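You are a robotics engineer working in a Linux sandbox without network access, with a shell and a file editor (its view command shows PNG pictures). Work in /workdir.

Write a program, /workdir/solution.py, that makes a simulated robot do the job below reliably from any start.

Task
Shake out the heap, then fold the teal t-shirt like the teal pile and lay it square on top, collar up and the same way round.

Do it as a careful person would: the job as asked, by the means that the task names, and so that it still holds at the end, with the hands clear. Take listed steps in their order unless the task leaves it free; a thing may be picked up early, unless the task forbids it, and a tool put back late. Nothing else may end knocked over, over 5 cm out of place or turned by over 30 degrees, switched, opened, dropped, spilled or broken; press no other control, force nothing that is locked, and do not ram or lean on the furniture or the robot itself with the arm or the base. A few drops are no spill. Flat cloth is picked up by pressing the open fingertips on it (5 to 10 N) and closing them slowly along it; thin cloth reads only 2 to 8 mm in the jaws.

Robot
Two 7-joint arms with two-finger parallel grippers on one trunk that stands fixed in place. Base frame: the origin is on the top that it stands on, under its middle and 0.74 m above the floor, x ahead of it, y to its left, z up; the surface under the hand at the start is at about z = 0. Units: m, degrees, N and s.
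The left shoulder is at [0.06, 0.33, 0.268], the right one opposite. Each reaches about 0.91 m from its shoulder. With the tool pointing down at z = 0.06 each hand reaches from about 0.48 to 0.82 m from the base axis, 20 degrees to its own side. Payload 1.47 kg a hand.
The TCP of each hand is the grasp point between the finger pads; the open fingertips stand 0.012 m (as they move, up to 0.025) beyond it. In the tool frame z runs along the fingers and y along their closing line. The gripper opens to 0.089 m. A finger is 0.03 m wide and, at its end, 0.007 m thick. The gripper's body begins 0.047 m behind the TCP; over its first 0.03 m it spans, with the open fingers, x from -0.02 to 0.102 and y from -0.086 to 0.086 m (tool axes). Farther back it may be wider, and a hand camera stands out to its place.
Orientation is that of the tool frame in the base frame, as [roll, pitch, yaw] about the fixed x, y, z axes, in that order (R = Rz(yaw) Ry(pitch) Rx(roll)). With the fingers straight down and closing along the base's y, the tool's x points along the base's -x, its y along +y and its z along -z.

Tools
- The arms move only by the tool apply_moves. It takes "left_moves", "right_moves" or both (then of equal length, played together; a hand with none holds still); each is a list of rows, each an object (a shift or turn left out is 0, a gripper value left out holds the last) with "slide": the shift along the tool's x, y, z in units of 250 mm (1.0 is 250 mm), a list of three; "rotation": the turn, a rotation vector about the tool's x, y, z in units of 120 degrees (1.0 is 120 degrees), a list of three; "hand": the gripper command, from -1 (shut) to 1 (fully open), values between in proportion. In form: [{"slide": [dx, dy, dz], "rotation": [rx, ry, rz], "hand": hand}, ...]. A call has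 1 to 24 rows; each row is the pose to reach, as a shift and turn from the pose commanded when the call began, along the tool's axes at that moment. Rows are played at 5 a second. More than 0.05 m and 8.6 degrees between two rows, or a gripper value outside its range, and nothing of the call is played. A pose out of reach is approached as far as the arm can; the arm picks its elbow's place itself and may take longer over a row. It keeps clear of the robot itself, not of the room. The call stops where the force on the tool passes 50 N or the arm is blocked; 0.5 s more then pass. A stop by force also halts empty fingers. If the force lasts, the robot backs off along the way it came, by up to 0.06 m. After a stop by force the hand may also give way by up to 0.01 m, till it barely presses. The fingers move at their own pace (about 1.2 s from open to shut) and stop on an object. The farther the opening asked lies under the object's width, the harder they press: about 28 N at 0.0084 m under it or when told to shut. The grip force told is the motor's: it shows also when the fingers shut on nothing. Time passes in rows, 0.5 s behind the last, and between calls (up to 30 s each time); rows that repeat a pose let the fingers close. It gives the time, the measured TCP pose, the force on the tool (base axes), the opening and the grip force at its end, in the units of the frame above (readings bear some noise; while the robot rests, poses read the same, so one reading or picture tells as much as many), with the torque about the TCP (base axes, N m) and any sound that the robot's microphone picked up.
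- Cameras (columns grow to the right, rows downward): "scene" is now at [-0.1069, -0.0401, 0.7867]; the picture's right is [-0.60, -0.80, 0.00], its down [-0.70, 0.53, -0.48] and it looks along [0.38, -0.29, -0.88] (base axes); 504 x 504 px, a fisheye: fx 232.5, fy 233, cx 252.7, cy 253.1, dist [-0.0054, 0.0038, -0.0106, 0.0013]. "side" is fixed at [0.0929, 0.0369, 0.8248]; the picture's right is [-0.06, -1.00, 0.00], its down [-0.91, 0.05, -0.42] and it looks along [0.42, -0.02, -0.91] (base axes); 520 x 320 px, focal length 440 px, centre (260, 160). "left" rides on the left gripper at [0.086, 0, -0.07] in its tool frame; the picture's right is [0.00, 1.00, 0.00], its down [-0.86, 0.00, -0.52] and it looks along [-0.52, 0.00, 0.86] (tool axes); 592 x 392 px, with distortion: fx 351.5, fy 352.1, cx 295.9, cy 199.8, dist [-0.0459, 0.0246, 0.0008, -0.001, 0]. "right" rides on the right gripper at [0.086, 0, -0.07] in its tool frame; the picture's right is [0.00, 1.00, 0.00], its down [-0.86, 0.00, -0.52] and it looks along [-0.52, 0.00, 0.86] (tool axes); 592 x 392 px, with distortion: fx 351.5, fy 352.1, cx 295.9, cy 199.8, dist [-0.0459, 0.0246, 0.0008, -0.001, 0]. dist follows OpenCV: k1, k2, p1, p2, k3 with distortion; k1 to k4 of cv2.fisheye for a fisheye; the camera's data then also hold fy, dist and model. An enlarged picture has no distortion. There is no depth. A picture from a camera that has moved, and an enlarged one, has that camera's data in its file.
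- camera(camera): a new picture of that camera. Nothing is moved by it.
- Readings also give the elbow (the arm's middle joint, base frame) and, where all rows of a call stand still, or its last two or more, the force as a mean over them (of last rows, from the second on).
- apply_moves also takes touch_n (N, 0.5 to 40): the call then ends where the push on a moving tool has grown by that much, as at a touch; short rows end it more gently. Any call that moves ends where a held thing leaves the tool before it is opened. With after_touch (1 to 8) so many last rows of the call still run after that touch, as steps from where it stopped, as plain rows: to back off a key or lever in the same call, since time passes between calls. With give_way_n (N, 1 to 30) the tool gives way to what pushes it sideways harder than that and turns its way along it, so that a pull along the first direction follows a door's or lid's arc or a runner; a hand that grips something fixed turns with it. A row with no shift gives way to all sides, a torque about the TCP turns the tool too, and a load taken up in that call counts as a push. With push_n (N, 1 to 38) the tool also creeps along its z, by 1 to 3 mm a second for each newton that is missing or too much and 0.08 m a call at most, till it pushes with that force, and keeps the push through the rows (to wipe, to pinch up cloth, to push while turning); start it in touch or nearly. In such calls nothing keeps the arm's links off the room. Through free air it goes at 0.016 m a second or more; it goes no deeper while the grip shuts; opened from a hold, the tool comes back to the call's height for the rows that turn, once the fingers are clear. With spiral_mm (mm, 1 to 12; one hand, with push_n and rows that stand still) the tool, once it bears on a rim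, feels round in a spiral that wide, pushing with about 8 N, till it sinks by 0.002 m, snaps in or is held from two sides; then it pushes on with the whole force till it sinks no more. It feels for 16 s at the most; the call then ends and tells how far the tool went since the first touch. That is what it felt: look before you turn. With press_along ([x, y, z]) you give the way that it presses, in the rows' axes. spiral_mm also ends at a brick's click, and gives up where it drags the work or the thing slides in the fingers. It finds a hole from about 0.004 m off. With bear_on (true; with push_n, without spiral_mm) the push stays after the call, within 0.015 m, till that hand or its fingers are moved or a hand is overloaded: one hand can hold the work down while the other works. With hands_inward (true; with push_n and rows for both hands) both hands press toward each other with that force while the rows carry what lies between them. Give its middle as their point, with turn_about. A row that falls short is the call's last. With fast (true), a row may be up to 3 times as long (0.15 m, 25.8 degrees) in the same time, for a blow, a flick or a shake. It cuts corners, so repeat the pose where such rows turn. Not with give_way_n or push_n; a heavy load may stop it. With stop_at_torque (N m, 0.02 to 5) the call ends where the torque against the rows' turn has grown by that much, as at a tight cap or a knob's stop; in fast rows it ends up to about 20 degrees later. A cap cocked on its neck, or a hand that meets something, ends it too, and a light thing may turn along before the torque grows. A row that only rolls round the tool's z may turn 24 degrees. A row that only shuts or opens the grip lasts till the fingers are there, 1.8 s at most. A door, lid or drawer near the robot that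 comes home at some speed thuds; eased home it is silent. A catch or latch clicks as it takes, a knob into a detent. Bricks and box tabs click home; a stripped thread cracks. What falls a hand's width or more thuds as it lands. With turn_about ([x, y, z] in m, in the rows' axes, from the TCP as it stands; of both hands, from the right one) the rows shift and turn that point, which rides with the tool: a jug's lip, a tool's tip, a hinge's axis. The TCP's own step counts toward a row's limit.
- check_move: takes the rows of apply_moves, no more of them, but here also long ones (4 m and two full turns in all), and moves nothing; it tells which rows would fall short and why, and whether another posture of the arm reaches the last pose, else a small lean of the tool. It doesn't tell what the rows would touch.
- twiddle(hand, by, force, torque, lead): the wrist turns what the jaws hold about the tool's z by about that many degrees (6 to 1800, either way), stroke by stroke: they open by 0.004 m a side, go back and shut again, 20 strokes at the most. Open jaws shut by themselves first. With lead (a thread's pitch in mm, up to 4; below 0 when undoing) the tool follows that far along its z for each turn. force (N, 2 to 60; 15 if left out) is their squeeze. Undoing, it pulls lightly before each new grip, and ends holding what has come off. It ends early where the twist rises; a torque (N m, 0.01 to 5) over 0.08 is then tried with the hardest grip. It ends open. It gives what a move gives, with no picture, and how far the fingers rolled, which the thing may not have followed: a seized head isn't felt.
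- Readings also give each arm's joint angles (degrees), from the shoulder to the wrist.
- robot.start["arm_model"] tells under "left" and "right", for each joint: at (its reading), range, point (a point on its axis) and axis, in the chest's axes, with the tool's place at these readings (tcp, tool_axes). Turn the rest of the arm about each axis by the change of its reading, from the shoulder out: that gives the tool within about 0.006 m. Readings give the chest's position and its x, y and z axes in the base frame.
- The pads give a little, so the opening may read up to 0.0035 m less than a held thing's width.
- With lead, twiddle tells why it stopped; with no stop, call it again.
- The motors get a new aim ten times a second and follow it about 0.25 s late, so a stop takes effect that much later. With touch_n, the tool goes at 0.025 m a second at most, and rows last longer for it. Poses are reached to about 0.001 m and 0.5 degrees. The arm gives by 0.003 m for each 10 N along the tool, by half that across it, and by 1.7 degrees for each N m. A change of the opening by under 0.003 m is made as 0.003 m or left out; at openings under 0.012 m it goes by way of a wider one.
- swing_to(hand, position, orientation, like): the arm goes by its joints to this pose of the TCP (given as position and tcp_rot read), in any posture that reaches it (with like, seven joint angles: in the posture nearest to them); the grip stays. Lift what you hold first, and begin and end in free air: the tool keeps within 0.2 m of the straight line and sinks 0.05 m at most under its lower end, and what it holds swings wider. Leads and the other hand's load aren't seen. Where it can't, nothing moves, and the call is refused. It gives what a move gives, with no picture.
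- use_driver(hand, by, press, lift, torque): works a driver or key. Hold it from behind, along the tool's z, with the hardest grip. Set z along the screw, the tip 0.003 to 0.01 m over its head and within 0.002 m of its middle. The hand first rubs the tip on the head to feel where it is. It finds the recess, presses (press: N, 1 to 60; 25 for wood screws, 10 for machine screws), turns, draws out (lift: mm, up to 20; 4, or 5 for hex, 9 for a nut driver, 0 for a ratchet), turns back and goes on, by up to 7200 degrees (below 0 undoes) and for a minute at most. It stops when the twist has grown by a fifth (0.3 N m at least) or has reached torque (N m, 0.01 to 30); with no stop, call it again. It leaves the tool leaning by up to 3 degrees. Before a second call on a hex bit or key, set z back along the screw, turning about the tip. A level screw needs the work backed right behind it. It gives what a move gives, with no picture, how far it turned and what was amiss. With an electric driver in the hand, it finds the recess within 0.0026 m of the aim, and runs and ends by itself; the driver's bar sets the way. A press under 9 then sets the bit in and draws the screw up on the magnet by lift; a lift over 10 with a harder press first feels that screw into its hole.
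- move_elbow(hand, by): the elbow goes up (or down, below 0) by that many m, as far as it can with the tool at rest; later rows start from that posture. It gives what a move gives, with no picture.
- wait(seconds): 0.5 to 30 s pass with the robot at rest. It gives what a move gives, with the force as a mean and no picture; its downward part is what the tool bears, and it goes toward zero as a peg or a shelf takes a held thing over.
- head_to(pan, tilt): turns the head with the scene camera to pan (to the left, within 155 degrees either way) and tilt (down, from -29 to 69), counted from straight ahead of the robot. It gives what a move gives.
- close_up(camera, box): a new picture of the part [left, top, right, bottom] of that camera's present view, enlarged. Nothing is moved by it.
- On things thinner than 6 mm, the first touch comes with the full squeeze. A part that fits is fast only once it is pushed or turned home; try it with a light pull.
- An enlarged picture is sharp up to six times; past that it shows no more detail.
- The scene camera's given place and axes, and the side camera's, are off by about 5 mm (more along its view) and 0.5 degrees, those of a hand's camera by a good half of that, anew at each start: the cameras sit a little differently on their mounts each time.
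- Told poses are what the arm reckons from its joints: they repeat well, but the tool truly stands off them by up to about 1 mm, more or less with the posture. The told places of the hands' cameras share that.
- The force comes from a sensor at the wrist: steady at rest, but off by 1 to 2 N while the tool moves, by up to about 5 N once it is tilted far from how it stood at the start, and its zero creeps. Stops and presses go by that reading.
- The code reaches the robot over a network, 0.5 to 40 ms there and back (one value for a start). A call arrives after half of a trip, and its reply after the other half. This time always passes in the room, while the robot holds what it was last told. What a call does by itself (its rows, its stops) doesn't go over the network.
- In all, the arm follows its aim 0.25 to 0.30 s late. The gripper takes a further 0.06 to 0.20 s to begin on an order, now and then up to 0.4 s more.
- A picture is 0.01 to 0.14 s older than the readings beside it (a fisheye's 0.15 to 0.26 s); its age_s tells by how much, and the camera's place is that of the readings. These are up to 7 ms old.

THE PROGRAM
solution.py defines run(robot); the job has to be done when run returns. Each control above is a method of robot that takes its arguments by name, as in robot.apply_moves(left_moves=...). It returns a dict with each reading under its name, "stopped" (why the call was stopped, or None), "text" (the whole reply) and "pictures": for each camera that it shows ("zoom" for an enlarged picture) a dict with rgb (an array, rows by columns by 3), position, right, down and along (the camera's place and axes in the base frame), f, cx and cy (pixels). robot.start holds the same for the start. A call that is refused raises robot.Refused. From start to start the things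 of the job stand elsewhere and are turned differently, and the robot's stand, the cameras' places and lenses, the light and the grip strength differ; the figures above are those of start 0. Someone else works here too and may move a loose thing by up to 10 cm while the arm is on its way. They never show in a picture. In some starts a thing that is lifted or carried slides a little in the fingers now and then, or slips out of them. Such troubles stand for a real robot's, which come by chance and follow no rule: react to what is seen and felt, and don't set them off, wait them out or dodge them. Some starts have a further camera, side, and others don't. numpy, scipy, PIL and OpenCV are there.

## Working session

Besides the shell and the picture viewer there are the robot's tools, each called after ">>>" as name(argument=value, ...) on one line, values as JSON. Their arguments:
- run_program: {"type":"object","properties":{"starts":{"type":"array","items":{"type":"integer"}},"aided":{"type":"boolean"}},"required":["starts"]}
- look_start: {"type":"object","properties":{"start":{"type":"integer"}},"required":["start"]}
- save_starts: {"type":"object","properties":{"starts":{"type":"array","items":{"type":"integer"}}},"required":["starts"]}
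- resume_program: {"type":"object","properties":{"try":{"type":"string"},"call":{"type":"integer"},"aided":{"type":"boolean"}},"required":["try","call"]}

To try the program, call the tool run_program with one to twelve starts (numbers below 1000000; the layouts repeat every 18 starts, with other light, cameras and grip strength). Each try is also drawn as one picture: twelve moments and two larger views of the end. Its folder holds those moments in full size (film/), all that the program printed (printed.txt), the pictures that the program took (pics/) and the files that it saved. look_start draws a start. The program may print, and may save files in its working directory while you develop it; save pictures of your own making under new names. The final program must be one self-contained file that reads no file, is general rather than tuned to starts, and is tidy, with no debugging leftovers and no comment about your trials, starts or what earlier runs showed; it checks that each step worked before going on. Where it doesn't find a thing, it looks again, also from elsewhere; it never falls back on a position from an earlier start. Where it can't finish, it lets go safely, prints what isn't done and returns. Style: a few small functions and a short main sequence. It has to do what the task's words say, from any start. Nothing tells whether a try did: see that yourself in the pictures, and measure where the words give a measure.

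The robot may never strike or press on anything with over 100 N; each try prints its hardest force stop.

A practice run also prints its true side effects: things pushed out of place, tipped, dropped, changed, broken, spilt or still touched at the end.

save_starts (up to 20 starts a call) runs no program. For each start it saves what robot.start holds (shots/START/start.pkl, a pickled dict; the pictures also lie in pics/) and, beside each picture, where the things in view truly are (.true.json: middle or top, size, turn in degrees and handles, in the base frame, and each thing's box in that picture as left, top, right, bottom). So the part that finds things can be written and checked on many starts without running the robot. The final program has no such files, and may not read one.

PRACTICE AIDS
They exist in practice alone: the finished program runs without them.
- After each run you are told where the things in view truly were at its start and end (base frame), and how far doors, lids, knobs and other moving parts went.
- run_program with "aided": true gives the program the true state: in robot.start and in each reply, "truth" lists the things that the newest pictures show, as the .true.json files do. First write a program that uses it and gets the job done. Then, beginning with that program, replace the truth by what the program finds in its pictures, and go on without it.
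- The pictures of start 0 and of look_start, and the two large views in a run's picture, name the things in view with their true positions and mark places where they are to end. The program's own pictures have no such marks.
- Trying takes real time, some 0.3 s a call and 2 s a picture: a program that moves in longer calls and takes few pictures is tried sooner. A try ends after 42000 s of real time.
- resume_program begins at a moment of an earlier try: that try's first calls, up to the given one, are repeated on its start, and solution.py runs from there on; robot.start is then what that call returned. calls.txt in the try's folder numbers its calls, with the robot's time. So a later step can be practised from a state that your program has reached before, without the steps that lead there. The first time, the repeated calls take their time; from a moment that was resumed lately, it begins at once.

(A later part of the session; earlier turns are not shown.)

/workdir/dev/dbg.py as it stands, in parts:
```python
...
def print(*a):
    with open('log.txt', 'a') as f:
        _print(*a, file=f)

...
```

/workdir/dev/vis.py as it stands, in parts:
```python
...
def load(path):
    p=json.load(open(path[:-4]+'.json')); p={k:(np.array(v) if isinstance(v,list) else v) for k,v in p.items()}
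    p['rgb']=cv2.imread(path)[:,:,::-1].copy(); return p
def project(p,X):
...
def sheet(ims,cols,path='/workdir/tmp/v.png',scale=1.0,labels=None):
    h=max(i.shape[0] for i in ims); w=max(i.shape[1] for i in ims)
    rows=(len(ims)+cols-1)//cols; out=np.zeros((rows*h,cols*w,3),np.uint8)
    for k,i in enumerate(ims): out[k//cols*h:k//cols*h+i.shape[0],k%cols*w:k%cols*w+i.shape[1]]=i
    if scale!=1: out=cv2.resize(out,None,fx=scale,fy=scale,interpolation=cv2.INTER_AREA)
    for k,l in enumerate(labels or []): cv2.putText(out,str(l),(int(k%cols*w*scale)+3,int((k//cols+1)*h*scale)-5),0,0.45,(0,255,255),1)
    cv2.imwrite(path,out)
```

```bash
cd /workdir && cat dev/fake.py dev/vis.py dev/show.py dev/tops.py; ls runs/012_start12 runs/012_start12/pics; cat runs/012_start12/log.txt | cut -c1-260 | head -120
```

```text
"""Kinematics-free stand-in for the robot: checks row limits and reach, and catches plain bugs."""
import pickle, numpy as np, copy
from scipy.spatial.transform import Rotation as Rot
class Refused(Exception): pass
class Fake:
    Refused = Refused
    def __init__(self, sid, pics=None):
        self.start = pickle.load(open(f'/workdir/shots/{sid}/start.pkl', 'rb'))
        import json
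        self.start['truth'] = json.load(open(f'/workdir/shots/{sid}/pics/000_scene.true.json'))['things']
        self.r = {k: v for k, v in self.start.items() if k not in ('pictures', 'arm_model')}
        self.pics = pics or (lambda self, cam, box: (self.start['pictures']['scene'], self.start['truth']))
        self.calls = 0
    def reply(self, **kw):
        self.calls += 1
        return dict(copy.deepcopy(self.r), **kw)
    def head_to(self, pan, tilt):
        self.r['time'] += 1.5
        return self.reply(pictures={})
    def swing_to(self, hand, position, orientation, like=None):
        self.r[hand + '_position'] = list(position); self.r[hand + '_tcp_rot'] = list(orientation); self.r['time'] += 2
        return self.reply(pictures={})
    def wait(self, seconds):
        self.r['time'] += seconds
        return self.reply(pictures={})
    def close_up(self, camera, box):
        p, t = self.pics(self, camera, box)
        return self.reply(pictures={'zoom': p}, truth=t)
    def camera(self, camera):
        p, t = self.pics(self, camera, None)
        return self.reply(pictures={camera: p}, truth=t)
    def apply_moves(self, left_moves=None, right_moves=None, fast=False, **kw):
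        assert not (left_moves and right_moves) or len(left_moves) == len(right_moves)
        for h, rows in (('left', left_moves), ('right', right_moves)):
            if not rows: continue
            assert 1 <= len(rows) <= 24
            p0 = np.array(self.r[h + '_position']); r0 = Rot.from_euler('xyz', self.r[h + '_tcp_rot'], degrees=True)
            lp, lr = p0, r0
            for i, row in enumerate(rows):
                p = p0 + r0.apply(np.array(row['slide']) * 0.25); r = r0 * Rot.from_rotvec(np.array(row['rotation']) * 120, degrees=True)
                d, a = np.linalg.norm(p - lp), np.degrees((lr.inv() * r).magnitude())
                if d > 0.05 * (3 if fast else 1) or a > 8.6 * (3 if fast else 1): raise Refused(f'{h} row {i}: {d:.3f} {a:.1f}')
                if 'hand' in row: self.r[h + '_gripper_width'] = max(0.006, (row['hand'] + 1) * 0.0445); self.r['time'] += 0.3 * (d < 1e-3)
                lp, lr = p, r
            if 'push_n' in kw or 'touch_n' in kw: lp = np.array([lp[0], lp[1], max(0.028, lp[2] - 0.02)])
            self.r[h + '_position'] = lp.tolist(); self.r[h + '_tcp_rot'] = lr.as_euler('xyz', degrees=True).tolist()
        self.r['time'] += 0.55 + 0.2 * len(left_moves or right_moves)
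        return self.reply(pictures={})
import numpy as np, cv2, json, pickle, glob
def load(path):
    p=json.load(open(path[:-4]+'.json')); p={k:(np.array(v) if isinstance(v,list) else v) for k,v in p.items()}
    p['rgb']=cv2.imread(path)[:,:,::-1].copy(); return p
def project(p,X):
    d=np.asarray(X,float)-p['position']
    x,y,z=d@p['right'],d@p['down'],d@p['along']
    x,y=x/z,y/z
    if p.get('model')=='fisheye':
        r=np.hypot(x,y)+1e-12; t=np.arctan(r); k=p['dist']; s=t*(1+k[0]*t**2+k[1]*t**4+k[2]*t**6+k[3]*t**8)/r; x,y=x*s,y*s
    elif p.get('model')=='radial':
        k1,k2,p1,p2,k3=p['dist']; r2=x*x+y*y; s=1+k1*r2+k2*r2**2+k3*r2**3
        x,y=x*s+2*p1*x*y+p2*(r2+2*x*x),y*s+p1*(r2+2*y*y)+2*p2*x*y
    return np.stack([p['f']*x+p['cx'],p.get('fy',p['f'])*y+p['cy']],-1)
def top(p,x0=0.05,x1=0.85,y0=-0.6,y1=0.4,res=0.002,z=0.0,grid=True,marks=()):
    xs=np.arange(x1,x0,-res); ys=np.arange(y1,y0,-res)
    X,Y=np.meshgrid(xs,ys,indexing='ij')
    uv=project(p,np.stack([X,Y,np.full_like(X,z)],-1)).astype(np.float32)
    im=cv2.remap(p['rgb'][:,:,::-1].copy(),uv[...,0],uv[...,1],cv2.INTER_CUBIC)
    px=lambda q:(int(round((y1-q[1])/res)),int(round((x1-q[0])/res)))
    if grid:
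        for x in np.arange(np.ceil(x0*10)/10,x1,0.1):
            cv2.putText(im,'%.1f'%x,(0,px((x,0))[1]+4),0,0.4,(0,0,255),1)
            for y in np.arange(np.ceil(y0*10)/10,y1,0.1): cv2.drawMarker(im,px((x,y)),(0,0,255),cv2.MARKER_CROSS,5)
        for y in np.arange(np.ceil(y0*10)/10,y1,0.1): cv2.putText(im,'%.1f'%y,(px((0,y))[0]-12,12),0,0.4,(0,0,255),1)
    for i,m in enumerate(marks):
        cv2.circle(im,px(m),3,(255,0,255),-1); cv2.putText(im,str(i),(px(m)[0]+4,px(m)[1]),0,0.45,(255,255,255),1)
    return im
def sheet(ims,cols,path='/workdir/tmp/v.png',scale=1.0,labels=None):
    h=max(i.shape[0] for i in ims); w=max(i.shape[1] for i in ims)
    rows=(len(ims)+cols-1)//cols; out=np.zeros((rows*h,cols*w,3),np.uint8)
    for k,i in enumerate(ims): out[k//cols*h:k//cols*h+i.shape[0],k%cols*w:k%cols*w+i.shape[1]]=i
    if scale!=1: out=cv2.resize(out,None,fx=scale,fy=scale,interpolation=cv2.INTER_AREA)
    for k,l in enumerate(labels or []): cv2.putText(out,str(l),(int(k%cols*w*scale)+3,int((k//cols+1)*h*scale)-5),0,0.45,(0,255,255),1)
    cv2.imwrite(path,out)
import sys,glob,os
sys.path.insert(0,'/workdir/dev')
from vis import *
run=sys.argv[1]; pat=sys.argv[2] if len(sys.argv)>2 else 's*'; scale=float(sys.argv[3]) if len(sys.argv)>3 else 0.5
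rows=[];labels=[]
dirs=sorted(glob.glob(f'/workdir/runs/{run}*'))
fs=[sorted(glob.glob(f'{d}/{pat}.png')) for d in dirs]
n=max(len(f) for f in fs)
if len(sys.argv)>4: n=int(sys.argv[4]); fs=[sum(fs,[])]
ims=[]
for f in fs:
    for k in range(max(n,len(f))):
        if k<len(f): ims.append(cv2.resize(cv2.imread(f[k]),(504,504))); labels.append(f[k].split('start')[-1][:-4])
        else: ims.append(np.zeros((504,504,3),np.uint8)); labels.append('')
sheet(ims,n,scale=scale,labels=labels)
import sys,glob,os
sys.path.insert(0,'/workdir/dev')
from vis import *
# usage: tops.py 'glob' cols [x0 x1 y0 y1 res]
fs=[]
for g in sys.argv[1].split(','): fs+=sorted(glob.glob('/workdir/runs/'+g+'.pkl'))
cols=int(sys.argv[2]); a=[float(v) for v in sys.argv[3:]] or [0.2,0.76,-0.47,0.07,0.0012]
ims=[];labels=[]
for f in fs:
    p,t,r=pickle.load(open(f,'rb'))
    p={k:(np.array(v) if isinstance(v,list) else v) for k,v in p.items()}
    s=[x for x in (t or []) if x['name']=='teal t-shirt']
    marks=(s[0]['own_corners']+[s[0]['neck']]) if s else ()
    dy=0.1 if f.split('start')[-1].split('/')[0] in('1','7') else 0
    im=top(p,a[0],a[1],a[2]+dy,a[3]+dy,a[4],z=a[5] if len(a)>5 else 0.004,marks=marks)
    im=np.clip(im.astype(np.float32)*min(2.5,190/np.percentile(im,90)),0,255).astype(np.uint8)
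    ims.append(im); labels.append(f.split('start')[-1][:-4])
sheet(ims,cols,labels=labels)
runs/012_start12:
calls.txt
film
film.png
h03_pinch_left.png
h03_pinch_right.png
h05_hang_left.png
h05_hang_right.png
h07_pinch_left.png
h07_pinch_right.png
h09_top_left.png
h09_top_right.png
h10_low_left.png
h10_low_right.png
h12_pinch_left.png
h12_pinch_right.png
h14_top_left.png
h14_top_right.png
h15_low_left.png
h15_low_right.png
h17_pinch_left.png
h17_pinch_right.png
h19_lifted_left.png
h19_lifted_right.png
h21_down_left.png
h21_down_right.png
log.txt
pics
printed.txt
s02_laid1.pkl
s02_laid1.png
s04_hang2.pkl
s04_hang2.png
s06_laid2.pkl
s06_laid2.png
s08_ridge.pkl
s08_ridge.png
s11_tucked.pkl
s11_tucked.png
s13_ridge.pkl
s13_ridge.png
s16_tucked.pkl
s16_tucked.png
s18_lifted.pkl
s18_lifted.png
s18_lifted_side.pkl
s18_lifted_side.png
s20_over.pkl
s20_over.png
s22_done.pkl
s22_done.png
s23_donezoom.pkl
s23_donezoom.png
s23_donezoom_side.pkl
s23_donezoom_side.png
solution.py

runs/012_start12/pics:
000_left.json
000_left.png
000_right.json
000_right.png
000_scene.json
000_scene.png
000_side.json
000_side.png
015_zoom.json
015_zoom.png
023_left.json
023_left.png
024_right.json
024_right.png
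029_zoom.json
029_zoom.png
030_left.json
030_left.png
031_right.json
031_right.png
036_zoom.json
036_zoom.png
043_left.json
043_left.png
044_right.json
044_right.png
046_zoom.json
046_zoom.png
047_left.json
047_left.png
048_right.json
048_right.png
050_left.json
050_left.png
051_right.json
051_right.png
055_zoom.json
055_zoom.png
062_left.json
062_left.png
063_right.json
063_right.png
065_zoom.json
065_zoom.png
066_left.json
066_left.png
067_right.json
067_right.png
069_left.json
069_left.png
070_right.json
070_right.png
074_zoom.json
074_zoom.png
081_left.json
081_left.png
082_right.json
082_right.png
085_zoom.json
085_zoom.png
086_side.json
086_side.png
087_left.json
087_left.png
088_right.json
088_right.png
090_zoom.json
090_zoom.png
093_left.json
093_left.png
094_right.json
094_right.png
097_zoom.json
097_zoom.png
098_zoom.json
098_zoom.png
099_side.json
099_side.png
pinched t=12.5 real=390 | l [0.538, -0.019, 0.03] w=0.0043 F=[-1.2, 0.7, 8.1] [48, 39, -14, 97, 12, 45, 54] | r [0.363, -0.123, 0.027] w=0.0048 F=[0.1, -1.2, 6.8] [92, 10, -55, 150, 19, 25, -155]
release t=21.9 real=755 | l [0.6, -0.022, 0.07] w=0.0040 F=[-0.1, -0.2, -0.4] [45, 45, -16, 80, 14, 57, 71] | r [0.601, -0.384, 0.071] w=0.0043 F=[-0.3, 0.4, 0.0] [119, -50, -113, 107, -54, 62, -142]
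s02_laid1 t=26.0 real=808 | l [0.333, 0.361, 0.302] w=0.0352 F=[0.0, 0.0, -0.1] | r [0.33, -0.541, 0.3] w=0.0343 F=[-0.2, 0.2, 0.2]
     {'centre': [0.535, -0.196, 0.009], 'top_z': 0.05, 'own_corners': [[0.329, -0.054, 0.002], [0.365, -0.364, 0.004], [0.62, -0.4, 0.008], [0.617, -0.014, 0.014]], 'lies_open': 0.66, 'neck': [0.512, -0.2, 0.002]}
yaws 96.6240326345175 -263.3759673654825 turn 23.37596736548248
swung t=29.8 real=820 | l [0.36, 0.17, 0.27] w=0.0352 F=[0.0, -0.1, 0.0] [30, -27, -2, 136, -1, 71, -54] | r [0.33, -0.541, 0.3] w=0.0343 F=[-0.1, 0.1, 0.3] [42, -57, -51, 127, -41, 96, -167]
swung t=36.0 real=839 | l [0.36, 0.17, 0.27] w=0.0352 F=[0.0, 0.0, -0.1] [30, -27, -2, 136, -1, 71, -54] | r [0.4, -0.401, 0.27] w=0.0343 F=[-0.1, -0.1, 0.1] [-14, -25, 2, 134, 1, 71, 71]
pinched t=44.1 real=1029 | l [0.345, -0.069, 0.027] w=0.0040 F=[0.5, 0.5, 7.0] [41, 23, 13, 124, -10, 33, -22] | r [0.377, -0.346, 0.026] w=0.0024 F=[0.0, -0.4, 7.0] [-12, -2, 9, 160, 0, 21, 81]
s04_hang2 t=52.2 real=1224 | l [0.594, 0.043, 0.473] w=0.0036 F=[-0.2, -0.1, -0.3] | r [0.735, -0.201, 0.47] w=0.0024 F=[0.3, 0.1, 0.1]
     {'centre': [0.683, -0.072, 0.237], 'top_z': 0.464, 'own_corners': [[0.596, 0.06, 0.449], [0.75, -0.21, 0.455], [0.747, -0.218, 0.102], [0.567, 0.076, 0.117]], 'lies_open': 0.13, 'neck': [0.684, -0.075, 0.033]}
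release t=56.2 real=1318 | l [0.193, -0.186, 0.038] w=0.0036 F=[-0.2, 0.2, -0.2] [57, 29, 19, 114, -14, 39, 25] | r [0.335, -0.427, 0.036] w=0.0024 F=[-0.4, 0.4, 0.3] [-18, -9, -2, 165, -1, 24, 42]
s06_laid2 t=59.8 real=1353 | l [0.333, 0.358, 0.3] w=0.0295 F=[0.1, 0.2, -0.1] | r [0.33, -0.54, 0.3] w=0.0304 F=[0.0, 0.2, 0.2]
     {'centre': [0.447, -0.203, 0.005], 'top_z': 0.027, 'own_corners': [[0.173, -0.178, 0.005], [0.335, -0.441, 0.017], [0.609, -0.288, 0.001], [0.417, -0.007, 0.007]], 'lies_open': 0.94, 'neck': [0.621, -0.103, 0.002]}
length 0.4321071716321155 heading 29.36516519523206
swung t=63.4 real=1364 | l [0.36, 0.17, 0.27] w=0.0295 F=[-0.2, 0.2, -0.1] [26, -27, 2, 136, 1, 71, 57] | r [0.33, -0.54, 0.3] w=0.0304 F=[-0.1, 0.1, 0.3] [-27, -27, -9, 130, -4, 76, 26]
swung t=65.5 real=1370 | l [0.36, 0.17, 0.27] w=0.0295 F=[-0.1, 0.1, -0.1] [26, -27, 2, 136, 1, 71, 57] | r [0.4, -0.4, 0.27] w=0.0304 F=[0.0, 0.0, 0.4] [-10, -26, -1, 135, 0, 71, -41]
pinched t=73.8 real=1554 | l [0.548, -0.036, 0.027] w=0.0040 F=[-0.2, -0.9, 6.7] [31, 41, 7, 93, -6, 46, 70] | r [0.225, -0.216, 0.029] w=0.0040 F=[1.0, -0.6, 4.6] [2, -25, 42, 174, 29, 38, -14]
s08_ridge t=76.0 real=1614 | l [0.592, -0.116, 0.153] w=0.0040 F=[-0.3, 0.1, -0.4] | r [0.26, -0.282, 0.126] w=0.0040 F=[0.2, 0.0, -0.2]
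     {'centre': [0.468, -0.232, 0.041], 'top_z': 0.141, 'own_corners': [[0.237, -0.282, 0.058], [0.331, -0.426, 0.017], [0.608, -0.288, 0.001], [0.517, -0.117, 0.012]], 'lies_open': 0.55, 'neck': [0.634, -0.12, 0.05]}
release t=78.6 real=1695 | l [0.522, 0.008, 0.037] w=0.0040 F=[-0.3, 0.1, -0.1] [30, 33, 6, 106, -5, 42, 68] | r [0.2, -0.173, 0.035] w=0.0040 F=[0.3, -0.3, 1.0] [13, -27, 46, 173, 32, 39, -3]
s11_tucked t=81.4 real=1733 | l [0.33, 0.36, 0.301] w=0.0300 F=[-0.1, 0.2, -0.3] | r [0.329, -0.54, 0.301] w=0.0300 F=[0.0, 0.4, 0.1]
     {'centre': [0.43, -0.169, 0.006], 'top_z': 0.026, 'own_corners': [[0.19, -0.215, 0.002], [0.308, -0.386, 0.017], [0.6, -0.279, 0.001], [0.497, -0.1, 0.007]], 'lies_open': 0.78, 'neck': [0.589, -0.046, 0.002]}
swung t=82.8 real=1738 | l [0.36, 0.17, 0.27] w=0.0300 F=[0.0, 0.4, -0.1] [27, -27, 1, 135, 0, 71, 57] | r [0.329, -0.54, 0.301] w=0.0300 F=[-0.1, 0.1, 0.0] [-7, -30, -24, 130, -12, 78, -55]
swung t=84.8 real=1746 | l [0.36, 0.17, 0.27] w=0.0300 F=[-0.1, 0.2, -0.2] [27, -27, 1, 136, 0, 71, 57] | r [0.4, -0.4, 0.27] w=0.0300 F=[-0.3, 0.1, -0.1] [-10, -26, -1, 134, 0, 71, -41]
pinched t=94.0 real=1987 | l [0.611, -0.146, 0.028] w=0.0040 F=[-0.8, 0.6, 7.2] [38, 66, 6, 48, -7, 61, 73] | r [0.288, -0.326, 0.027] w=0.0053 F=[1.0, -1.1, 6.8] [-4, -18, 7, 175, 5, 26, -32]
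s13_ridge t=96.0 real=2055 | l [0.561, -0.062, 0.152] w=0.0040 F=[-0.1, 0.0, -0.5] | r [0.248, -0.262, 0.125] w=0.0048 F=[-0.2, -0.1, -0.2]
     {'centre': [0.411, -0.132, 0.04], 'top_z': 0.136, 'own_corners': [[0.195, -0.215, 0.002], [0.248, -0.284, 0.053], [0.551, -0.138, 0.005], [0.498, -0.102, 0.007]], 'lies_open': 0.36, 'neck': [0.582, -0.034, 0.041]}
release t=98.2 real=2133 | l [0.612, -0.15, 0.037] w=0.0040 F=[-0.3, 0.4, -0.5] [38, 67, 6, 46, -6, 63, 72] | r [0.291, -0.331, 0.036] w=0.0048 F=[-0.2, -0.1, 0.3] [-4, -20, 5, 175, 5, 28, -33]
s16_tucked t=102.0 real=2168 | l [0.327, 0.358, 0.3] w=0.0300 F=[-0.1, 0.2, -0.1] | r [0.33, -0.539, 0.299] w=0.0300 F=[0.1, 0.0, 0.0]
     {'centre': [0.426, -0.158, 0.007], 'top_z': 0.023, 'own_corners': [[0.196, -0.217, 0.002], [0.259, -0.318, 0.002], [0.552, -0.14, 0.001], [0.497, -0.103, 0.006]], 'lies_open': 0.58, 'neck': [0.597, -0.062, 0.002]}
swung t=105.0 real=2177 | l [0.36, 0.17, 0.27] w=0.0300 F=[0.1, 0.5, 0.1] [22, -27, 5, 136, 3, 71, 145] | r [0.33, -0.539, 0.299] w=0.0300 F=[-0.1, 0.1, 0.0] [-16, -28, -18, 130, -9, 77, -59]
swung t=107.8 real=2186 | l [0.36, 0.17, 0.27] w=0.0300 F=[0.1, 0.0, -0.3] [22, -27, 5, 136, 2, 71, 145] | r [0.4, -0.4, 0.27] w=0.0300 F=[-0.2, 0.0, 0.1] [-12, -25, 1, 134, 0, 71, 49]
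pinched t=113.5 real=2299 | l [0.377, -0.116, 0.029] w=0.0065 F=[0.0, 1.3, 8.2] [52, 31, 3, 110, -2, 39, 175] | r [0.439, -0.224, 0.03] w=0.0076 F=[-0.1, 0.4, 8.2] [-4, 9, 18, 145, -6, 26, 81]
s18_lifted t=117.5 real=2437 | l [0.372, -0.115, 0.32] w=0.0065 F=[-0.2, 0.0, -0.5] | r [0.435, -0.224, 0.321] w=0.0067 F=[0.1, -0.1, -0.3]
     {'centre': [0.403, -0.167, 0.206], 'top_z': 0.314, 'own_corners': [[0.34, -0.083, 0.103], [0.424, -0.222, 0.112], [0.401, -0.192, 0.146], [0.382, -0.15, 0.165]], 'lies_open': 0.13, 'neck': [0.432, -0.152, 0.093]}
s20_over t=120.8 real=2532 | l [0.439, 0.237, 0.306] w=0.0060 F=[-0.1, -0.1, -0.4] | r [0.442, 0.111, 0.306] w=0.0067 F=[-0.1, 0.4, -0.3]
     {'centre': [0.442, 0.178, 0.191], 'top_z': 0.299, 'own_corners': [[0.426, 0.28, 0.088], [0.435, 0.12, 0.096], [0.428, 0.158, 0.13], [0.432, 0.202, 0.15]], 'lies_open': 0.13, 'neck': [0.476, 0.178, 0.078]}
release t=124.0 real=2646 | l [0.205, 0.232, 0.088] w=0.0060 F=[0.1, 0.1, 0.1] [42, -43, -10, 175, -8, 58, 131] | r [0.205, 0.106, 0.089] w=0.0067 F=[0.5, 0.3, 0.6] [28, 14, 44, 129, -15, 42, 171]
s22_done t=126.7 real=2690 | l [0.33, 0.601, 0.301] w=0.0400 F=[-0.3, 0.0, -0.3] | r [0.348, -0.3, 0.302] w=0.0400 F=[0.1, 0.2, -0.2]
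     {'centre': [0.284, 0.177, 0.053], 'top_z': 0.076, 'own_corners': [[0.368, 0.291, 0.014], [0.359, 0.117, 0.048], [0.332, 0.154, 0.047], [0.314, 0.204, 0.055]], 'lies_open': 0.32, 'neck': [0.402, 0.18, 0.043]}
s23_donezoom t=126.7 real=2691 | l [0.33, 0.601, 0.301] w=0.0400 F=[-0.3, 0.0, -0.3] | r [0.348, -0.3, 0.302] w=0.0400 F=[0.1, 0.2, -0.2]
     {'centre': [0.284, 0.177, 0.053], 'top_z': 0.076, 'own_corners': [[0.368, 0.291, 0.014], [0.359, 0.117, 0.048], [0.332, 0.154, 0.047], [0.314, 0.204, 0.055]], 'lies_open': 0.32, 'neck': [0.402, 0.18, 0.043]}
```

View /workdir/runs/012_start12/film.png

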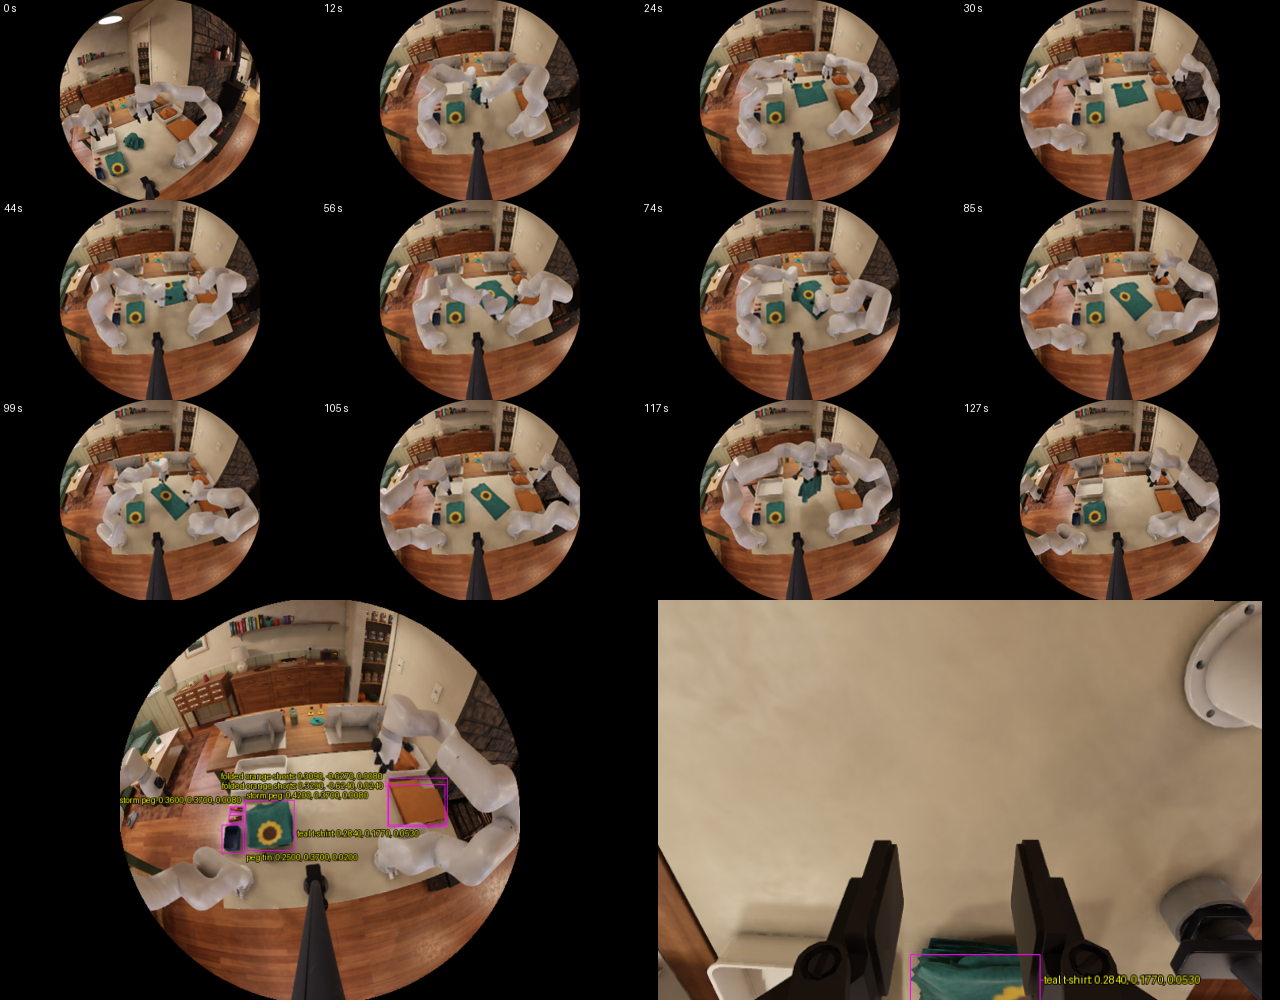

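```bash
cd /workdir && python dev/tops.py '012_start12/s02_laid1,012_start12/s06_laid2,012_start12/s11_tucked,012_start12/s16_tucked,012_start3/s02_laid1,012_start3/s06_laid2,012_start3/s11_tucked,012_start3/s16_tucked' 4 0.12 0.76 -0.5 0.07 0.0015 && cat shots/0/pics/000_scene.true.json | head -c 3000; nproc
```

```text
{"time_s": 0.0, "things": [{"name": "teal t-shirt", "centre": [0.441, -0.067, 0.032], "corners": [[0.39, -0.168, 0.004], [0.558, -0.019, 0.008], [0.485, 0.031, 0.002], [0.341, -0.138, 0.004]], "top_z": 0.111, "own_corners": [[0.445, -0.146, 0.001], [0.436, -0.074, 0.001], [0.539, -0.018, 0.001], [0.364, -0.122, 0.001]], "lies_open": 0.21, "neck": [0.463, 0.017, 0.005], "box": [147, 226, 202, 266]}, {"name": "folded teal t-shirt", "centre": [0.304, 0.184, 0.031], "size": [0.189, 0.229, 0.021], "yaw": -110.0, "tilt": 0, "foot_top_z": [0.021, 0.042], "box": [111, 275, 161, 342]}, {"name": "folded teal t-shirt", "centre": [0.303, 0.191, 0.01], "size": [0.189, 0.229, 0.021], "yaw": -113.0, "tilt": 0, "foot_top_z": [-0.002, 0.022], "box": [113, 281, 161, 345]}, {"name": "laundry tray", "centre": [0.619, 0.245, 0.03], "size": [0.3, 0.23, 0.06], "yaw": -90.0, "tilt": 0, "foot_top_z": [0.0, 0.06], "box": [68, 216, 136, 297]}, {"name": "storm peg", "centre": [0.42, 0.37, 0.008], "size": [0.076, 0.02, 0.016], "yaw": -100.0, "tilt": 0, "foot_top_z": [0.0, 0.016], "box": [84, 301, 101, 315]}, {"name": "storm peg", "centre": [0.36, 0.37, 0.008], "size": [0.076, 0.02, 0.016], "yaw": -82.0, "tilt": 0, "foot_top_z": [0.0, 0.016], "box": [88, 311, 106, 330]}, {"name": "peg tin", "centre": [0.25, 0.37, 0.02], "size": [0.075, 0.12, 0.04], "yaw": -90.0, "tilt": 0, "foot_top_z": [0.0, 0.04], "box": [90, 324, 122, 366]}]}2
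```

View /workdir/tmp/v.png

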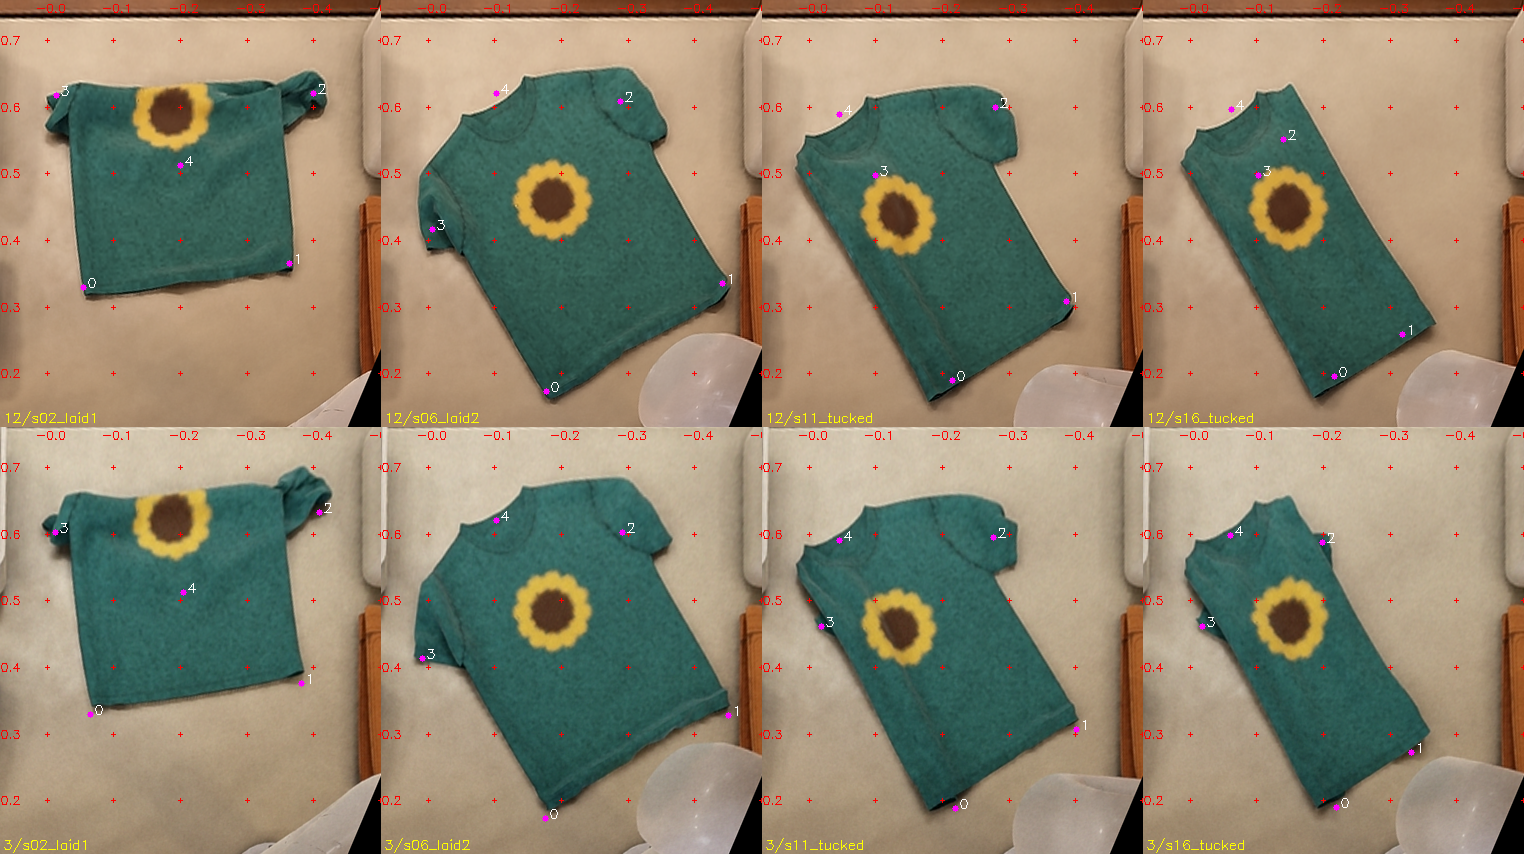

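```bash
cd /workdir && python - <<'E'
import sys; sys.path.insert(0,'dev')
from vis import *
ims=[];lab=[]
for s in (12,3,11,1):
    for f in sorted(glob.glob(f'runs/012_start{s}/s*_donezoom.png'))+sorted(glob.glob(f'runs/012_start{s}/s*_lifted.png'))+sorted(glob.glob(f'runs/012_start{s}/s*_over.png')):
        ims.append(cv2.resize(cv2.imread(f),(504,504))); lab.append(f[9:])
sheet(ims,6,scale=0.55,labels=lab)
E
```

```text
(no output)
```

View /workdir/tmp/v.png

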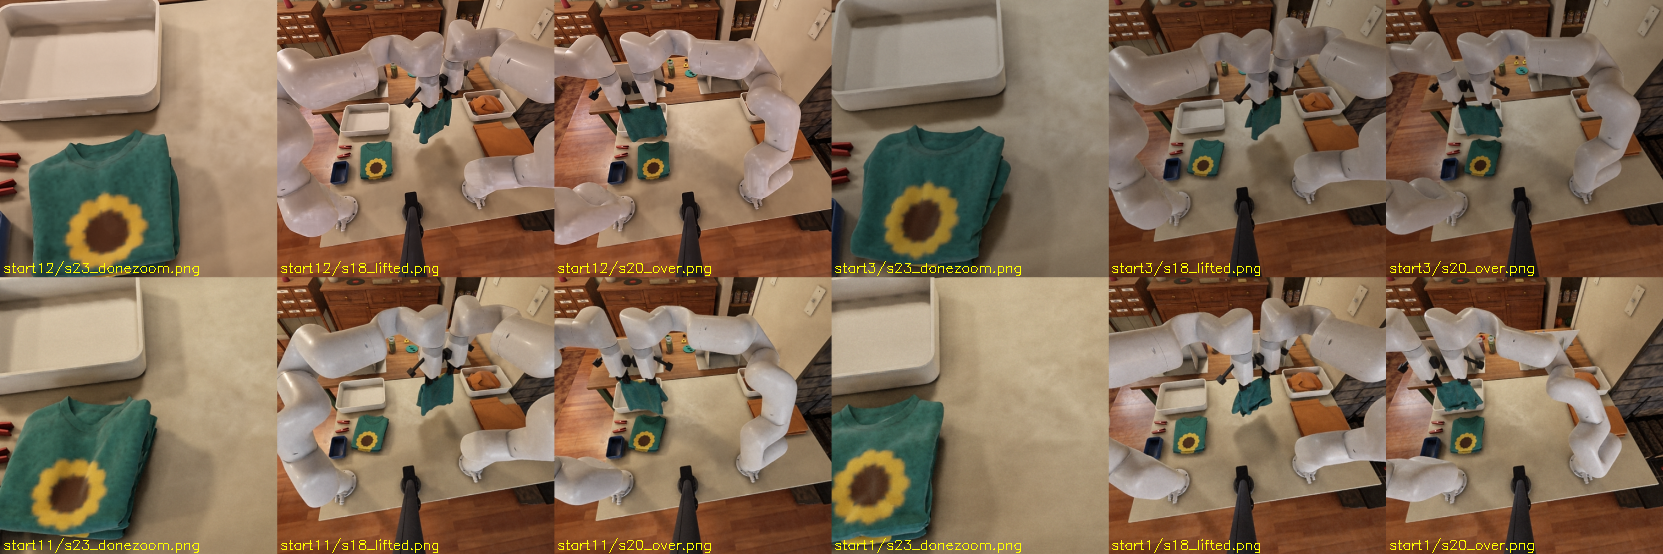

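```bash
cd /workdir && python - <<'E'
import sys; sys.path.insert(0,'dev')
from vis import *
from scipy.spatial.transform import Rotation as Rot
ims=[];lab=[]
for s in range(18):
    st=pickle.load(open(f'shots/{s}/start.pkl','rb'))
    P=st['pictures']
    sc=P['scene']
    out=[s,sc['rgb'].shape,sc.get('model'),round(sc['f']),np.round(sc['position'],2).tolist(),list(P)]
    for h in ('left','right'):
        p={k:(np.array(v) if isinstance(v,list) else v) for k,v in P[h].items()}
        R=Rot.from_euler('xyz',st[h+'_tcp_rot'],degrees=True)
        out+=[p['rgb'].shape[:2],round(p['f']),np.round(R.inv().apply(p['position']-st[h+'_position']),3).tolist(),np.round(R.inv().apply(p['along']),2).tolist()]
        im=p['rgb'][:,:,::-1].copy()
        im=np.clip(im.astype(float)*1.5,0,255).astype(np.uint8)
        w=st[h+'_gripper_width']
        for sy in(-1,1):
            for x in (0.015,-0.015):
                uv=project(p,np.array(st[h+'_position'])+R.apply([x,sy*w/2,0.012]))
                cv2.circle(im,tuple(np.round(uv).astype(int).tolist()),2,(0,0,255),-1)
        if s<6: ims.append(im); lab.append(f'{s}{h}')
    print(*out)
print(st.keys()); print(P['left'].keys())
sheet(ims,4,scale=0.7,labels=lab)
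E
grep -l "left the tool" runs/*/log.txt runs/*/calls.txt runs/*/printed.txt 2>/dev/null; grep -h -B3 "left the" runs/*/log.txt | cut -c1-250
```

```text
0 (504, 504, 3) fisheye 232 [-0.11, -0.04, 0.79] ['scene', 'right', 'left', 'side'] (392, 592) 352 [0.087, 0.0, -0.07] [-0.52, -0.0, 0.86] (392, 592) 352 [0.085, -0.001, -0.07] [-0.52, -0.0, 0.86]
1 (504, 504, 3) fisheye 232 [-0.09, 0.0, 0.79] ['scene', 'right', 'left', 'side'] (392, 592) 352 [0.087, -0.0, -0.07] [-0.52, 0.0, 0.86] (392, 592) 352 [0.085, -0.0, -0.07] [-0.52, -0.0, 0.86]
2 (504, 504, 3) fisheye 232 [-0.09, -0.01, 0.79] ['scene', 'right', 'left', 'side'] (392, 592) 352 [0.087, -0.001, -0.07] [-0.52, 0.0, 0.86] (392, 592) 352 [0.085, 0.0, -0.07] [-0.52, -0.0, 0.86]
3 (504, 504, 3) fisheye 232 [-0.11, -0.03, 0.78] ['scene', 'right', 'left', 'side'] (392, 592) 352 [0.086, -0.001, -0.07] [-0.52, -0.0, 0.86] (392, 592) 352 [0.087, 0.001, -0.07] [-0.52, -0.0, 0.86]
4 (504, 504, 3) fisheye 232 [-0.1, -0.02, 0.78] ['scene', 'right', 'left', 'side'] (392, 592) 352 [0.086, -0.001, -0.07] [-0.52, -0.0, 0.86] (392, 592) 352 [0.086, 0.001, -0.07] [-0.52, -0.0, 0.86]
5 (504, 504, 3) fisheye 232 [-0.08, -0.04, 0.82] ['scene', 'right', 'left', 'side'] (392, 592) 352 [0.086, 0.001, -0.07] [-0.52, 0.0, 0.86] (392, 592) 352 [0.087, -0.001, -0.07] [-0.52, 0.0, 0.86]
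6 (504, 504, 3) fisheye 232 [-0.09, -0.01, 0.79] ['scene', 'right', 'left', 'side'] (392, 592) 352 [0.086, -0.001, -0.07] [-0.52, -0.0, 0.86] (392, 592) 352 [0.086, 0.001, -0.07] [-0.52, -0.0, 0.86]
7 (504, 504, 3) fisheye 232 [-0.08, 0.01, 0.8] ['scene', 'right', 'left', 'side'] (392, 592) 352 [0.086, 0.0, -0.07] [-0.52, -0.0, 0.86] (392, 592) 352 [0.087, 0.0, -0.07] [-0.52, -0.0, 0.86]
8 (504, 504, 3) fisheye 232 [-0.08, 0.02, 0.81] ['scene', 'right', 'left', 'side'] (392, 592) 352 [0.086, 0.0, -0.07] [-0.52, 0.0, 0.86] (392, 592) 352 [0.087, 0.0, -0.07] [-0.52, -0.0, 0.86]
9 (504, 504, 3) fisheye 232 [-0.08, -0.03, 0.81] ['scene', 'right', 'left', 'side'] (392, 592) 352 [0.087, -0.0, -0.07] [-0.52, -0.0, 0.86] (392, 592) 352 [0.085, -0.0, -0.07] [-0.52, -0.0, 0.86]
10 (504, 504, 3) fisheye 232 [-0.09, -0.01, 0.79] ['scene', 'right', 'left', 'side'] (392, 592) 352 [0.088, 0.001, -0.069] [-0.52, -0.0, 0.86] (392, 592) 352 [0.086, -0.001, -0.07] [-0.52, -0.0, 0.86]
11 (504, 504, 3) fisheye 232 [-0.09, -0.03, 0.79] ['scene', 'right', 'left', 'side'] (392, 592) 352 [0.086, -0.001, -0.071] [-0.52, -0.0, 0.86] (392, 592) 352 [0.087, 0.001, -0.07] [-0.52, -0.0, 0.86]
12 (504, 504, 3) fisheye 232 [-0.08, -0.05, 0.82] ['scene', 'right', 'left', 'side'] (392, 592) 352 [0.086, 0.0, -0.071] [-0.52, -0.0, 0.86] (392, 592) 352 [0.087, -0.001, -0.07] [-0.52, -0.0, 0.86]
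13 (504, 504, 3) fisheye 232 [-0.08, -0.0, 0.8] ['scene', 'right', 'left', 'side'] (392, 592) 352 [0.086, -0.0, -0.07] [-0.52, 0.0, 0.86] (392, 592) 352 [0.086, 0.001, -0.07] [-0.52, -0.0, 0.86]
14 (504, 504, 3) fisheye 232 [-0.07, -0.0, 0.81] ['scene', 'right', 'left', 'side'] (392, 592) 352 [0.087, -0.0, -0.07] [-0.52, -0.0, 0.85] (392, 592) 352 [0.085, 0.001, -0.07] [-0.52, 0.0, 0.85]
15 (504, 504, 3) fisheye 232 [-0.11, -0.02, 0.78] ['scene', 'right', 'left', 'side'] (392, 592) 352 [0.086, 0.0, -0.07] [-0.52, 0.0, 0.86] (392, 592) 352 [0.087, -0.0, -0.07] [-0.52, 0.0, 0.86]
16 (504, 504, 3) fisheye 232 [-0.1, 0.0, 0.79] ['scene', 'right', 'left', 'side'] (392, 592) 352 [0.086, -0.0, -0.07] [-0.52, 0.0, 0.86] (392, 592) 352 [0.085, -0.0, -0.07] [-0.52, -0.0, 0.86]
17 (504, 504, 3) fisheye 232 [-0.09, -0.0, 0.79] ['scene', 'right', 'left', 'side'] (392, 592) 352 [0.087, 0.0, -0.07] [-0.52, 0.0, 0.86] (392, 592) 352 [0.086, -0.001, -0.07] [-0.52, 0.0, 0.86]
dict_keys(['stopped', 'text', 'time', 'left_position', 'left_tcp_rot', 'left_force', 'left_ft_torque', 'left_gripper_width', 'left_gripper_force', 'left_joint angles', 'left_elbow', 'right_position', 'right_tcp_rot', 'right_force', 'right_ft_torque', 'right_gripper_width', 'right_gripper_force', 'right_joint angles', 'right_elbow', 'chest position', 'chest axes', 'head pan, tilt', 'pictures', 'arm_model'])
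dict_keys(['position', 'right', 'down', 'along', 'f', 'cx', 'cy', 'fy', 'dist', 'model', 'age_s', 'rgb'])
runs/008_start9/log.txt
runs/005_start28/printed.txt
runs/005_start8/printed.txt
runs/008_start9/printed.txt
     {'centre': [0.492, -0.214, 0.005], 'top_z': 0.031, 'own_corners': [[0.692, -0.046, 0.002], [0.699, -0.343, 0.002], [0.418, -0.362, 0.008], [0.389, -0.037, 0.001]], 'lies_open': 0.87, 'neck': [0.297, -0.234, 0.002]}
length 0.3993200809021701 hem 0.2970824801296772
pinched t=63.0 real=1775 | l [0.379, -0.051, 0.028] w=0.0064 F=[0.6, -2.7, 6.1] | r [0.405, -0.356, 0.029] w=0.0067 F=[-0.6, 1.9, 6.7]
TROUBLE stopped in row 3 (right hand): the held thing left the tool; the commanded pose is now the measured one
```

View /workdir/tmp/v.png

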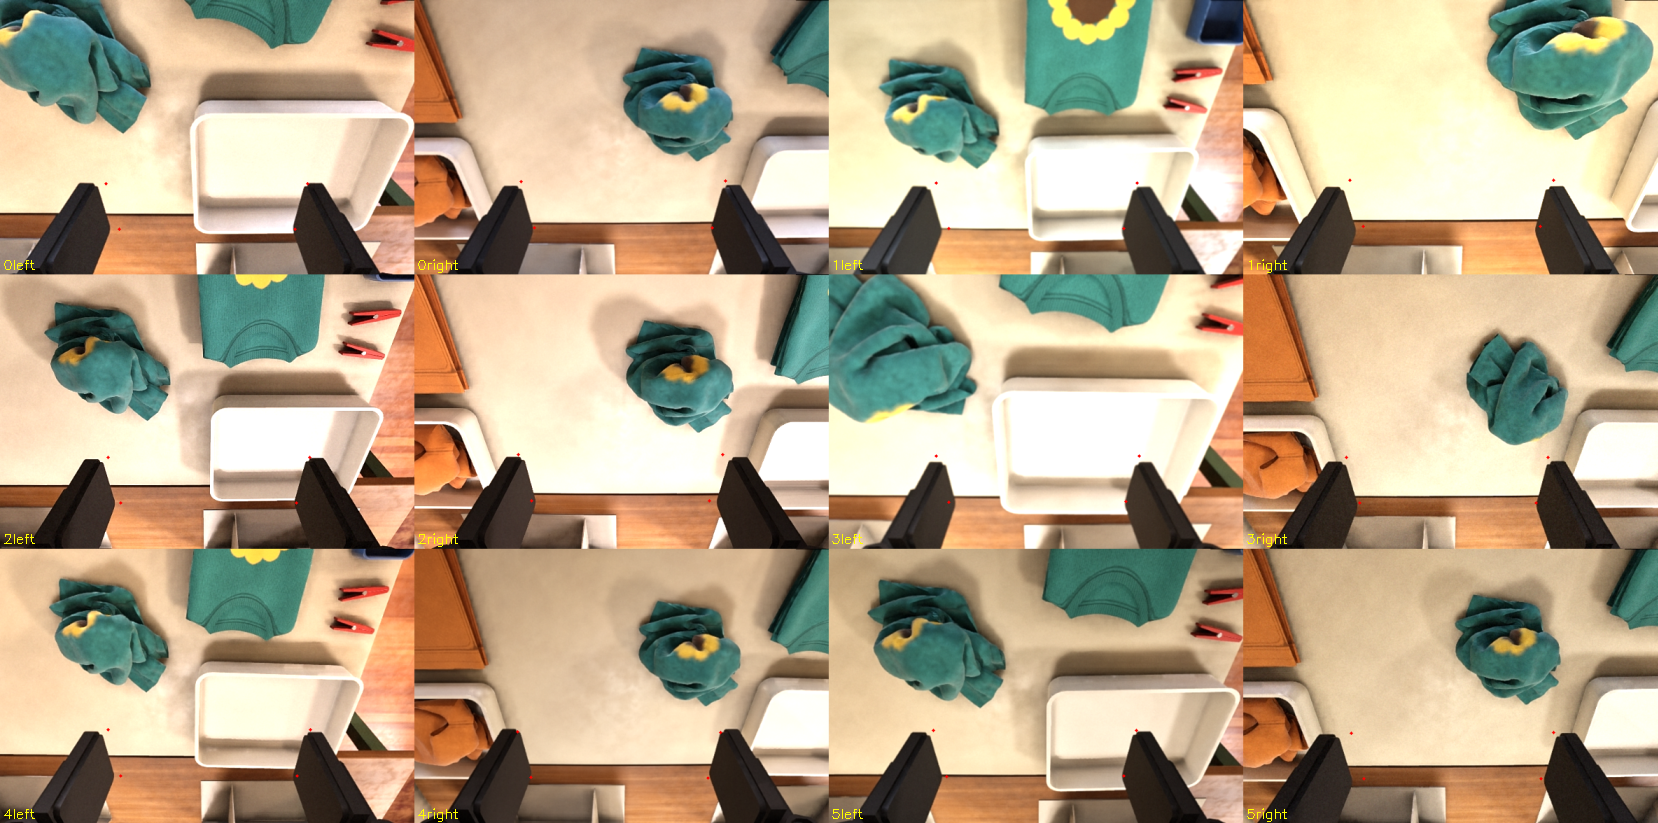

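```bash
cd /workdir && python - <<'E'
import sys; sys.path.insert(0,'dev')
from vis import *
from scipy.spatial.transform import Rotation as Rot
res=[];ims=[]
for s in range(18):
    st=pickle.load(open(f'shots/{s}/start.pkl','rb'))
    for h in ('left','right'):
        p={k:(np.array(v) if isinstance(v,list) else v) for k,v in st['pictures'][h].items()}
        R=Rot.from_euler('xyz',st[h+'_tcp_rot'],degrees=True)
        g=cv2.GaussianBlur(p['rgb'].max(2).astype(np.float32),(0,0),1)
        w=st[h+'_gripper_width']; row=[]
        for sy in(-1,1):
            top_=project(p,np.array(st[h+'_position'])+R.apply([0.015,sy*w/2,0.012]))
            inn=project(p,np.array(st[h+'_position'])+R.apply([-0.015,sy*w/2,0.012]))
            u,v=np.round(top_).astype(int)
            win=g[v-25:v+40,u-45:u+45]
            thr=(np.percentile(win,5)+np.percentile(win,70))/2
            d=win<thr
            r=np.argmax(d.sum(1)>=8)
            cols=np.nonzero(d[r+20])[0]
            c=cols.max() if sy<0 else cols.min()
            row+=[r+v-25-top_[1], c+u-45-top_[0]]
            if s<3: ims.append(cv2.resize(p['rgb'][v-25:v+95,u-60:u+60,::-1],None,fx=2.5,fy=2.5))
        res.append(row)
res=np.array(res); print(np.round(res,1)); print(res.mean(0),res.std(0))
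print('lateral',((res[:,1]+res[:,3])/2).std(),'vertical',((res[:,0]+res[:,2])/2).std(),'gap',(res[:,3]-res[:,1]).std(),'roll',(res[:,0]-res[:,2]).std())
sheet(ims,4)
E
```

```text
Traceback (most recent call last):
  File "<stdin>", line 21, in <module>
ValueError: zero-size array to reduction operation minimum which has no identity
```

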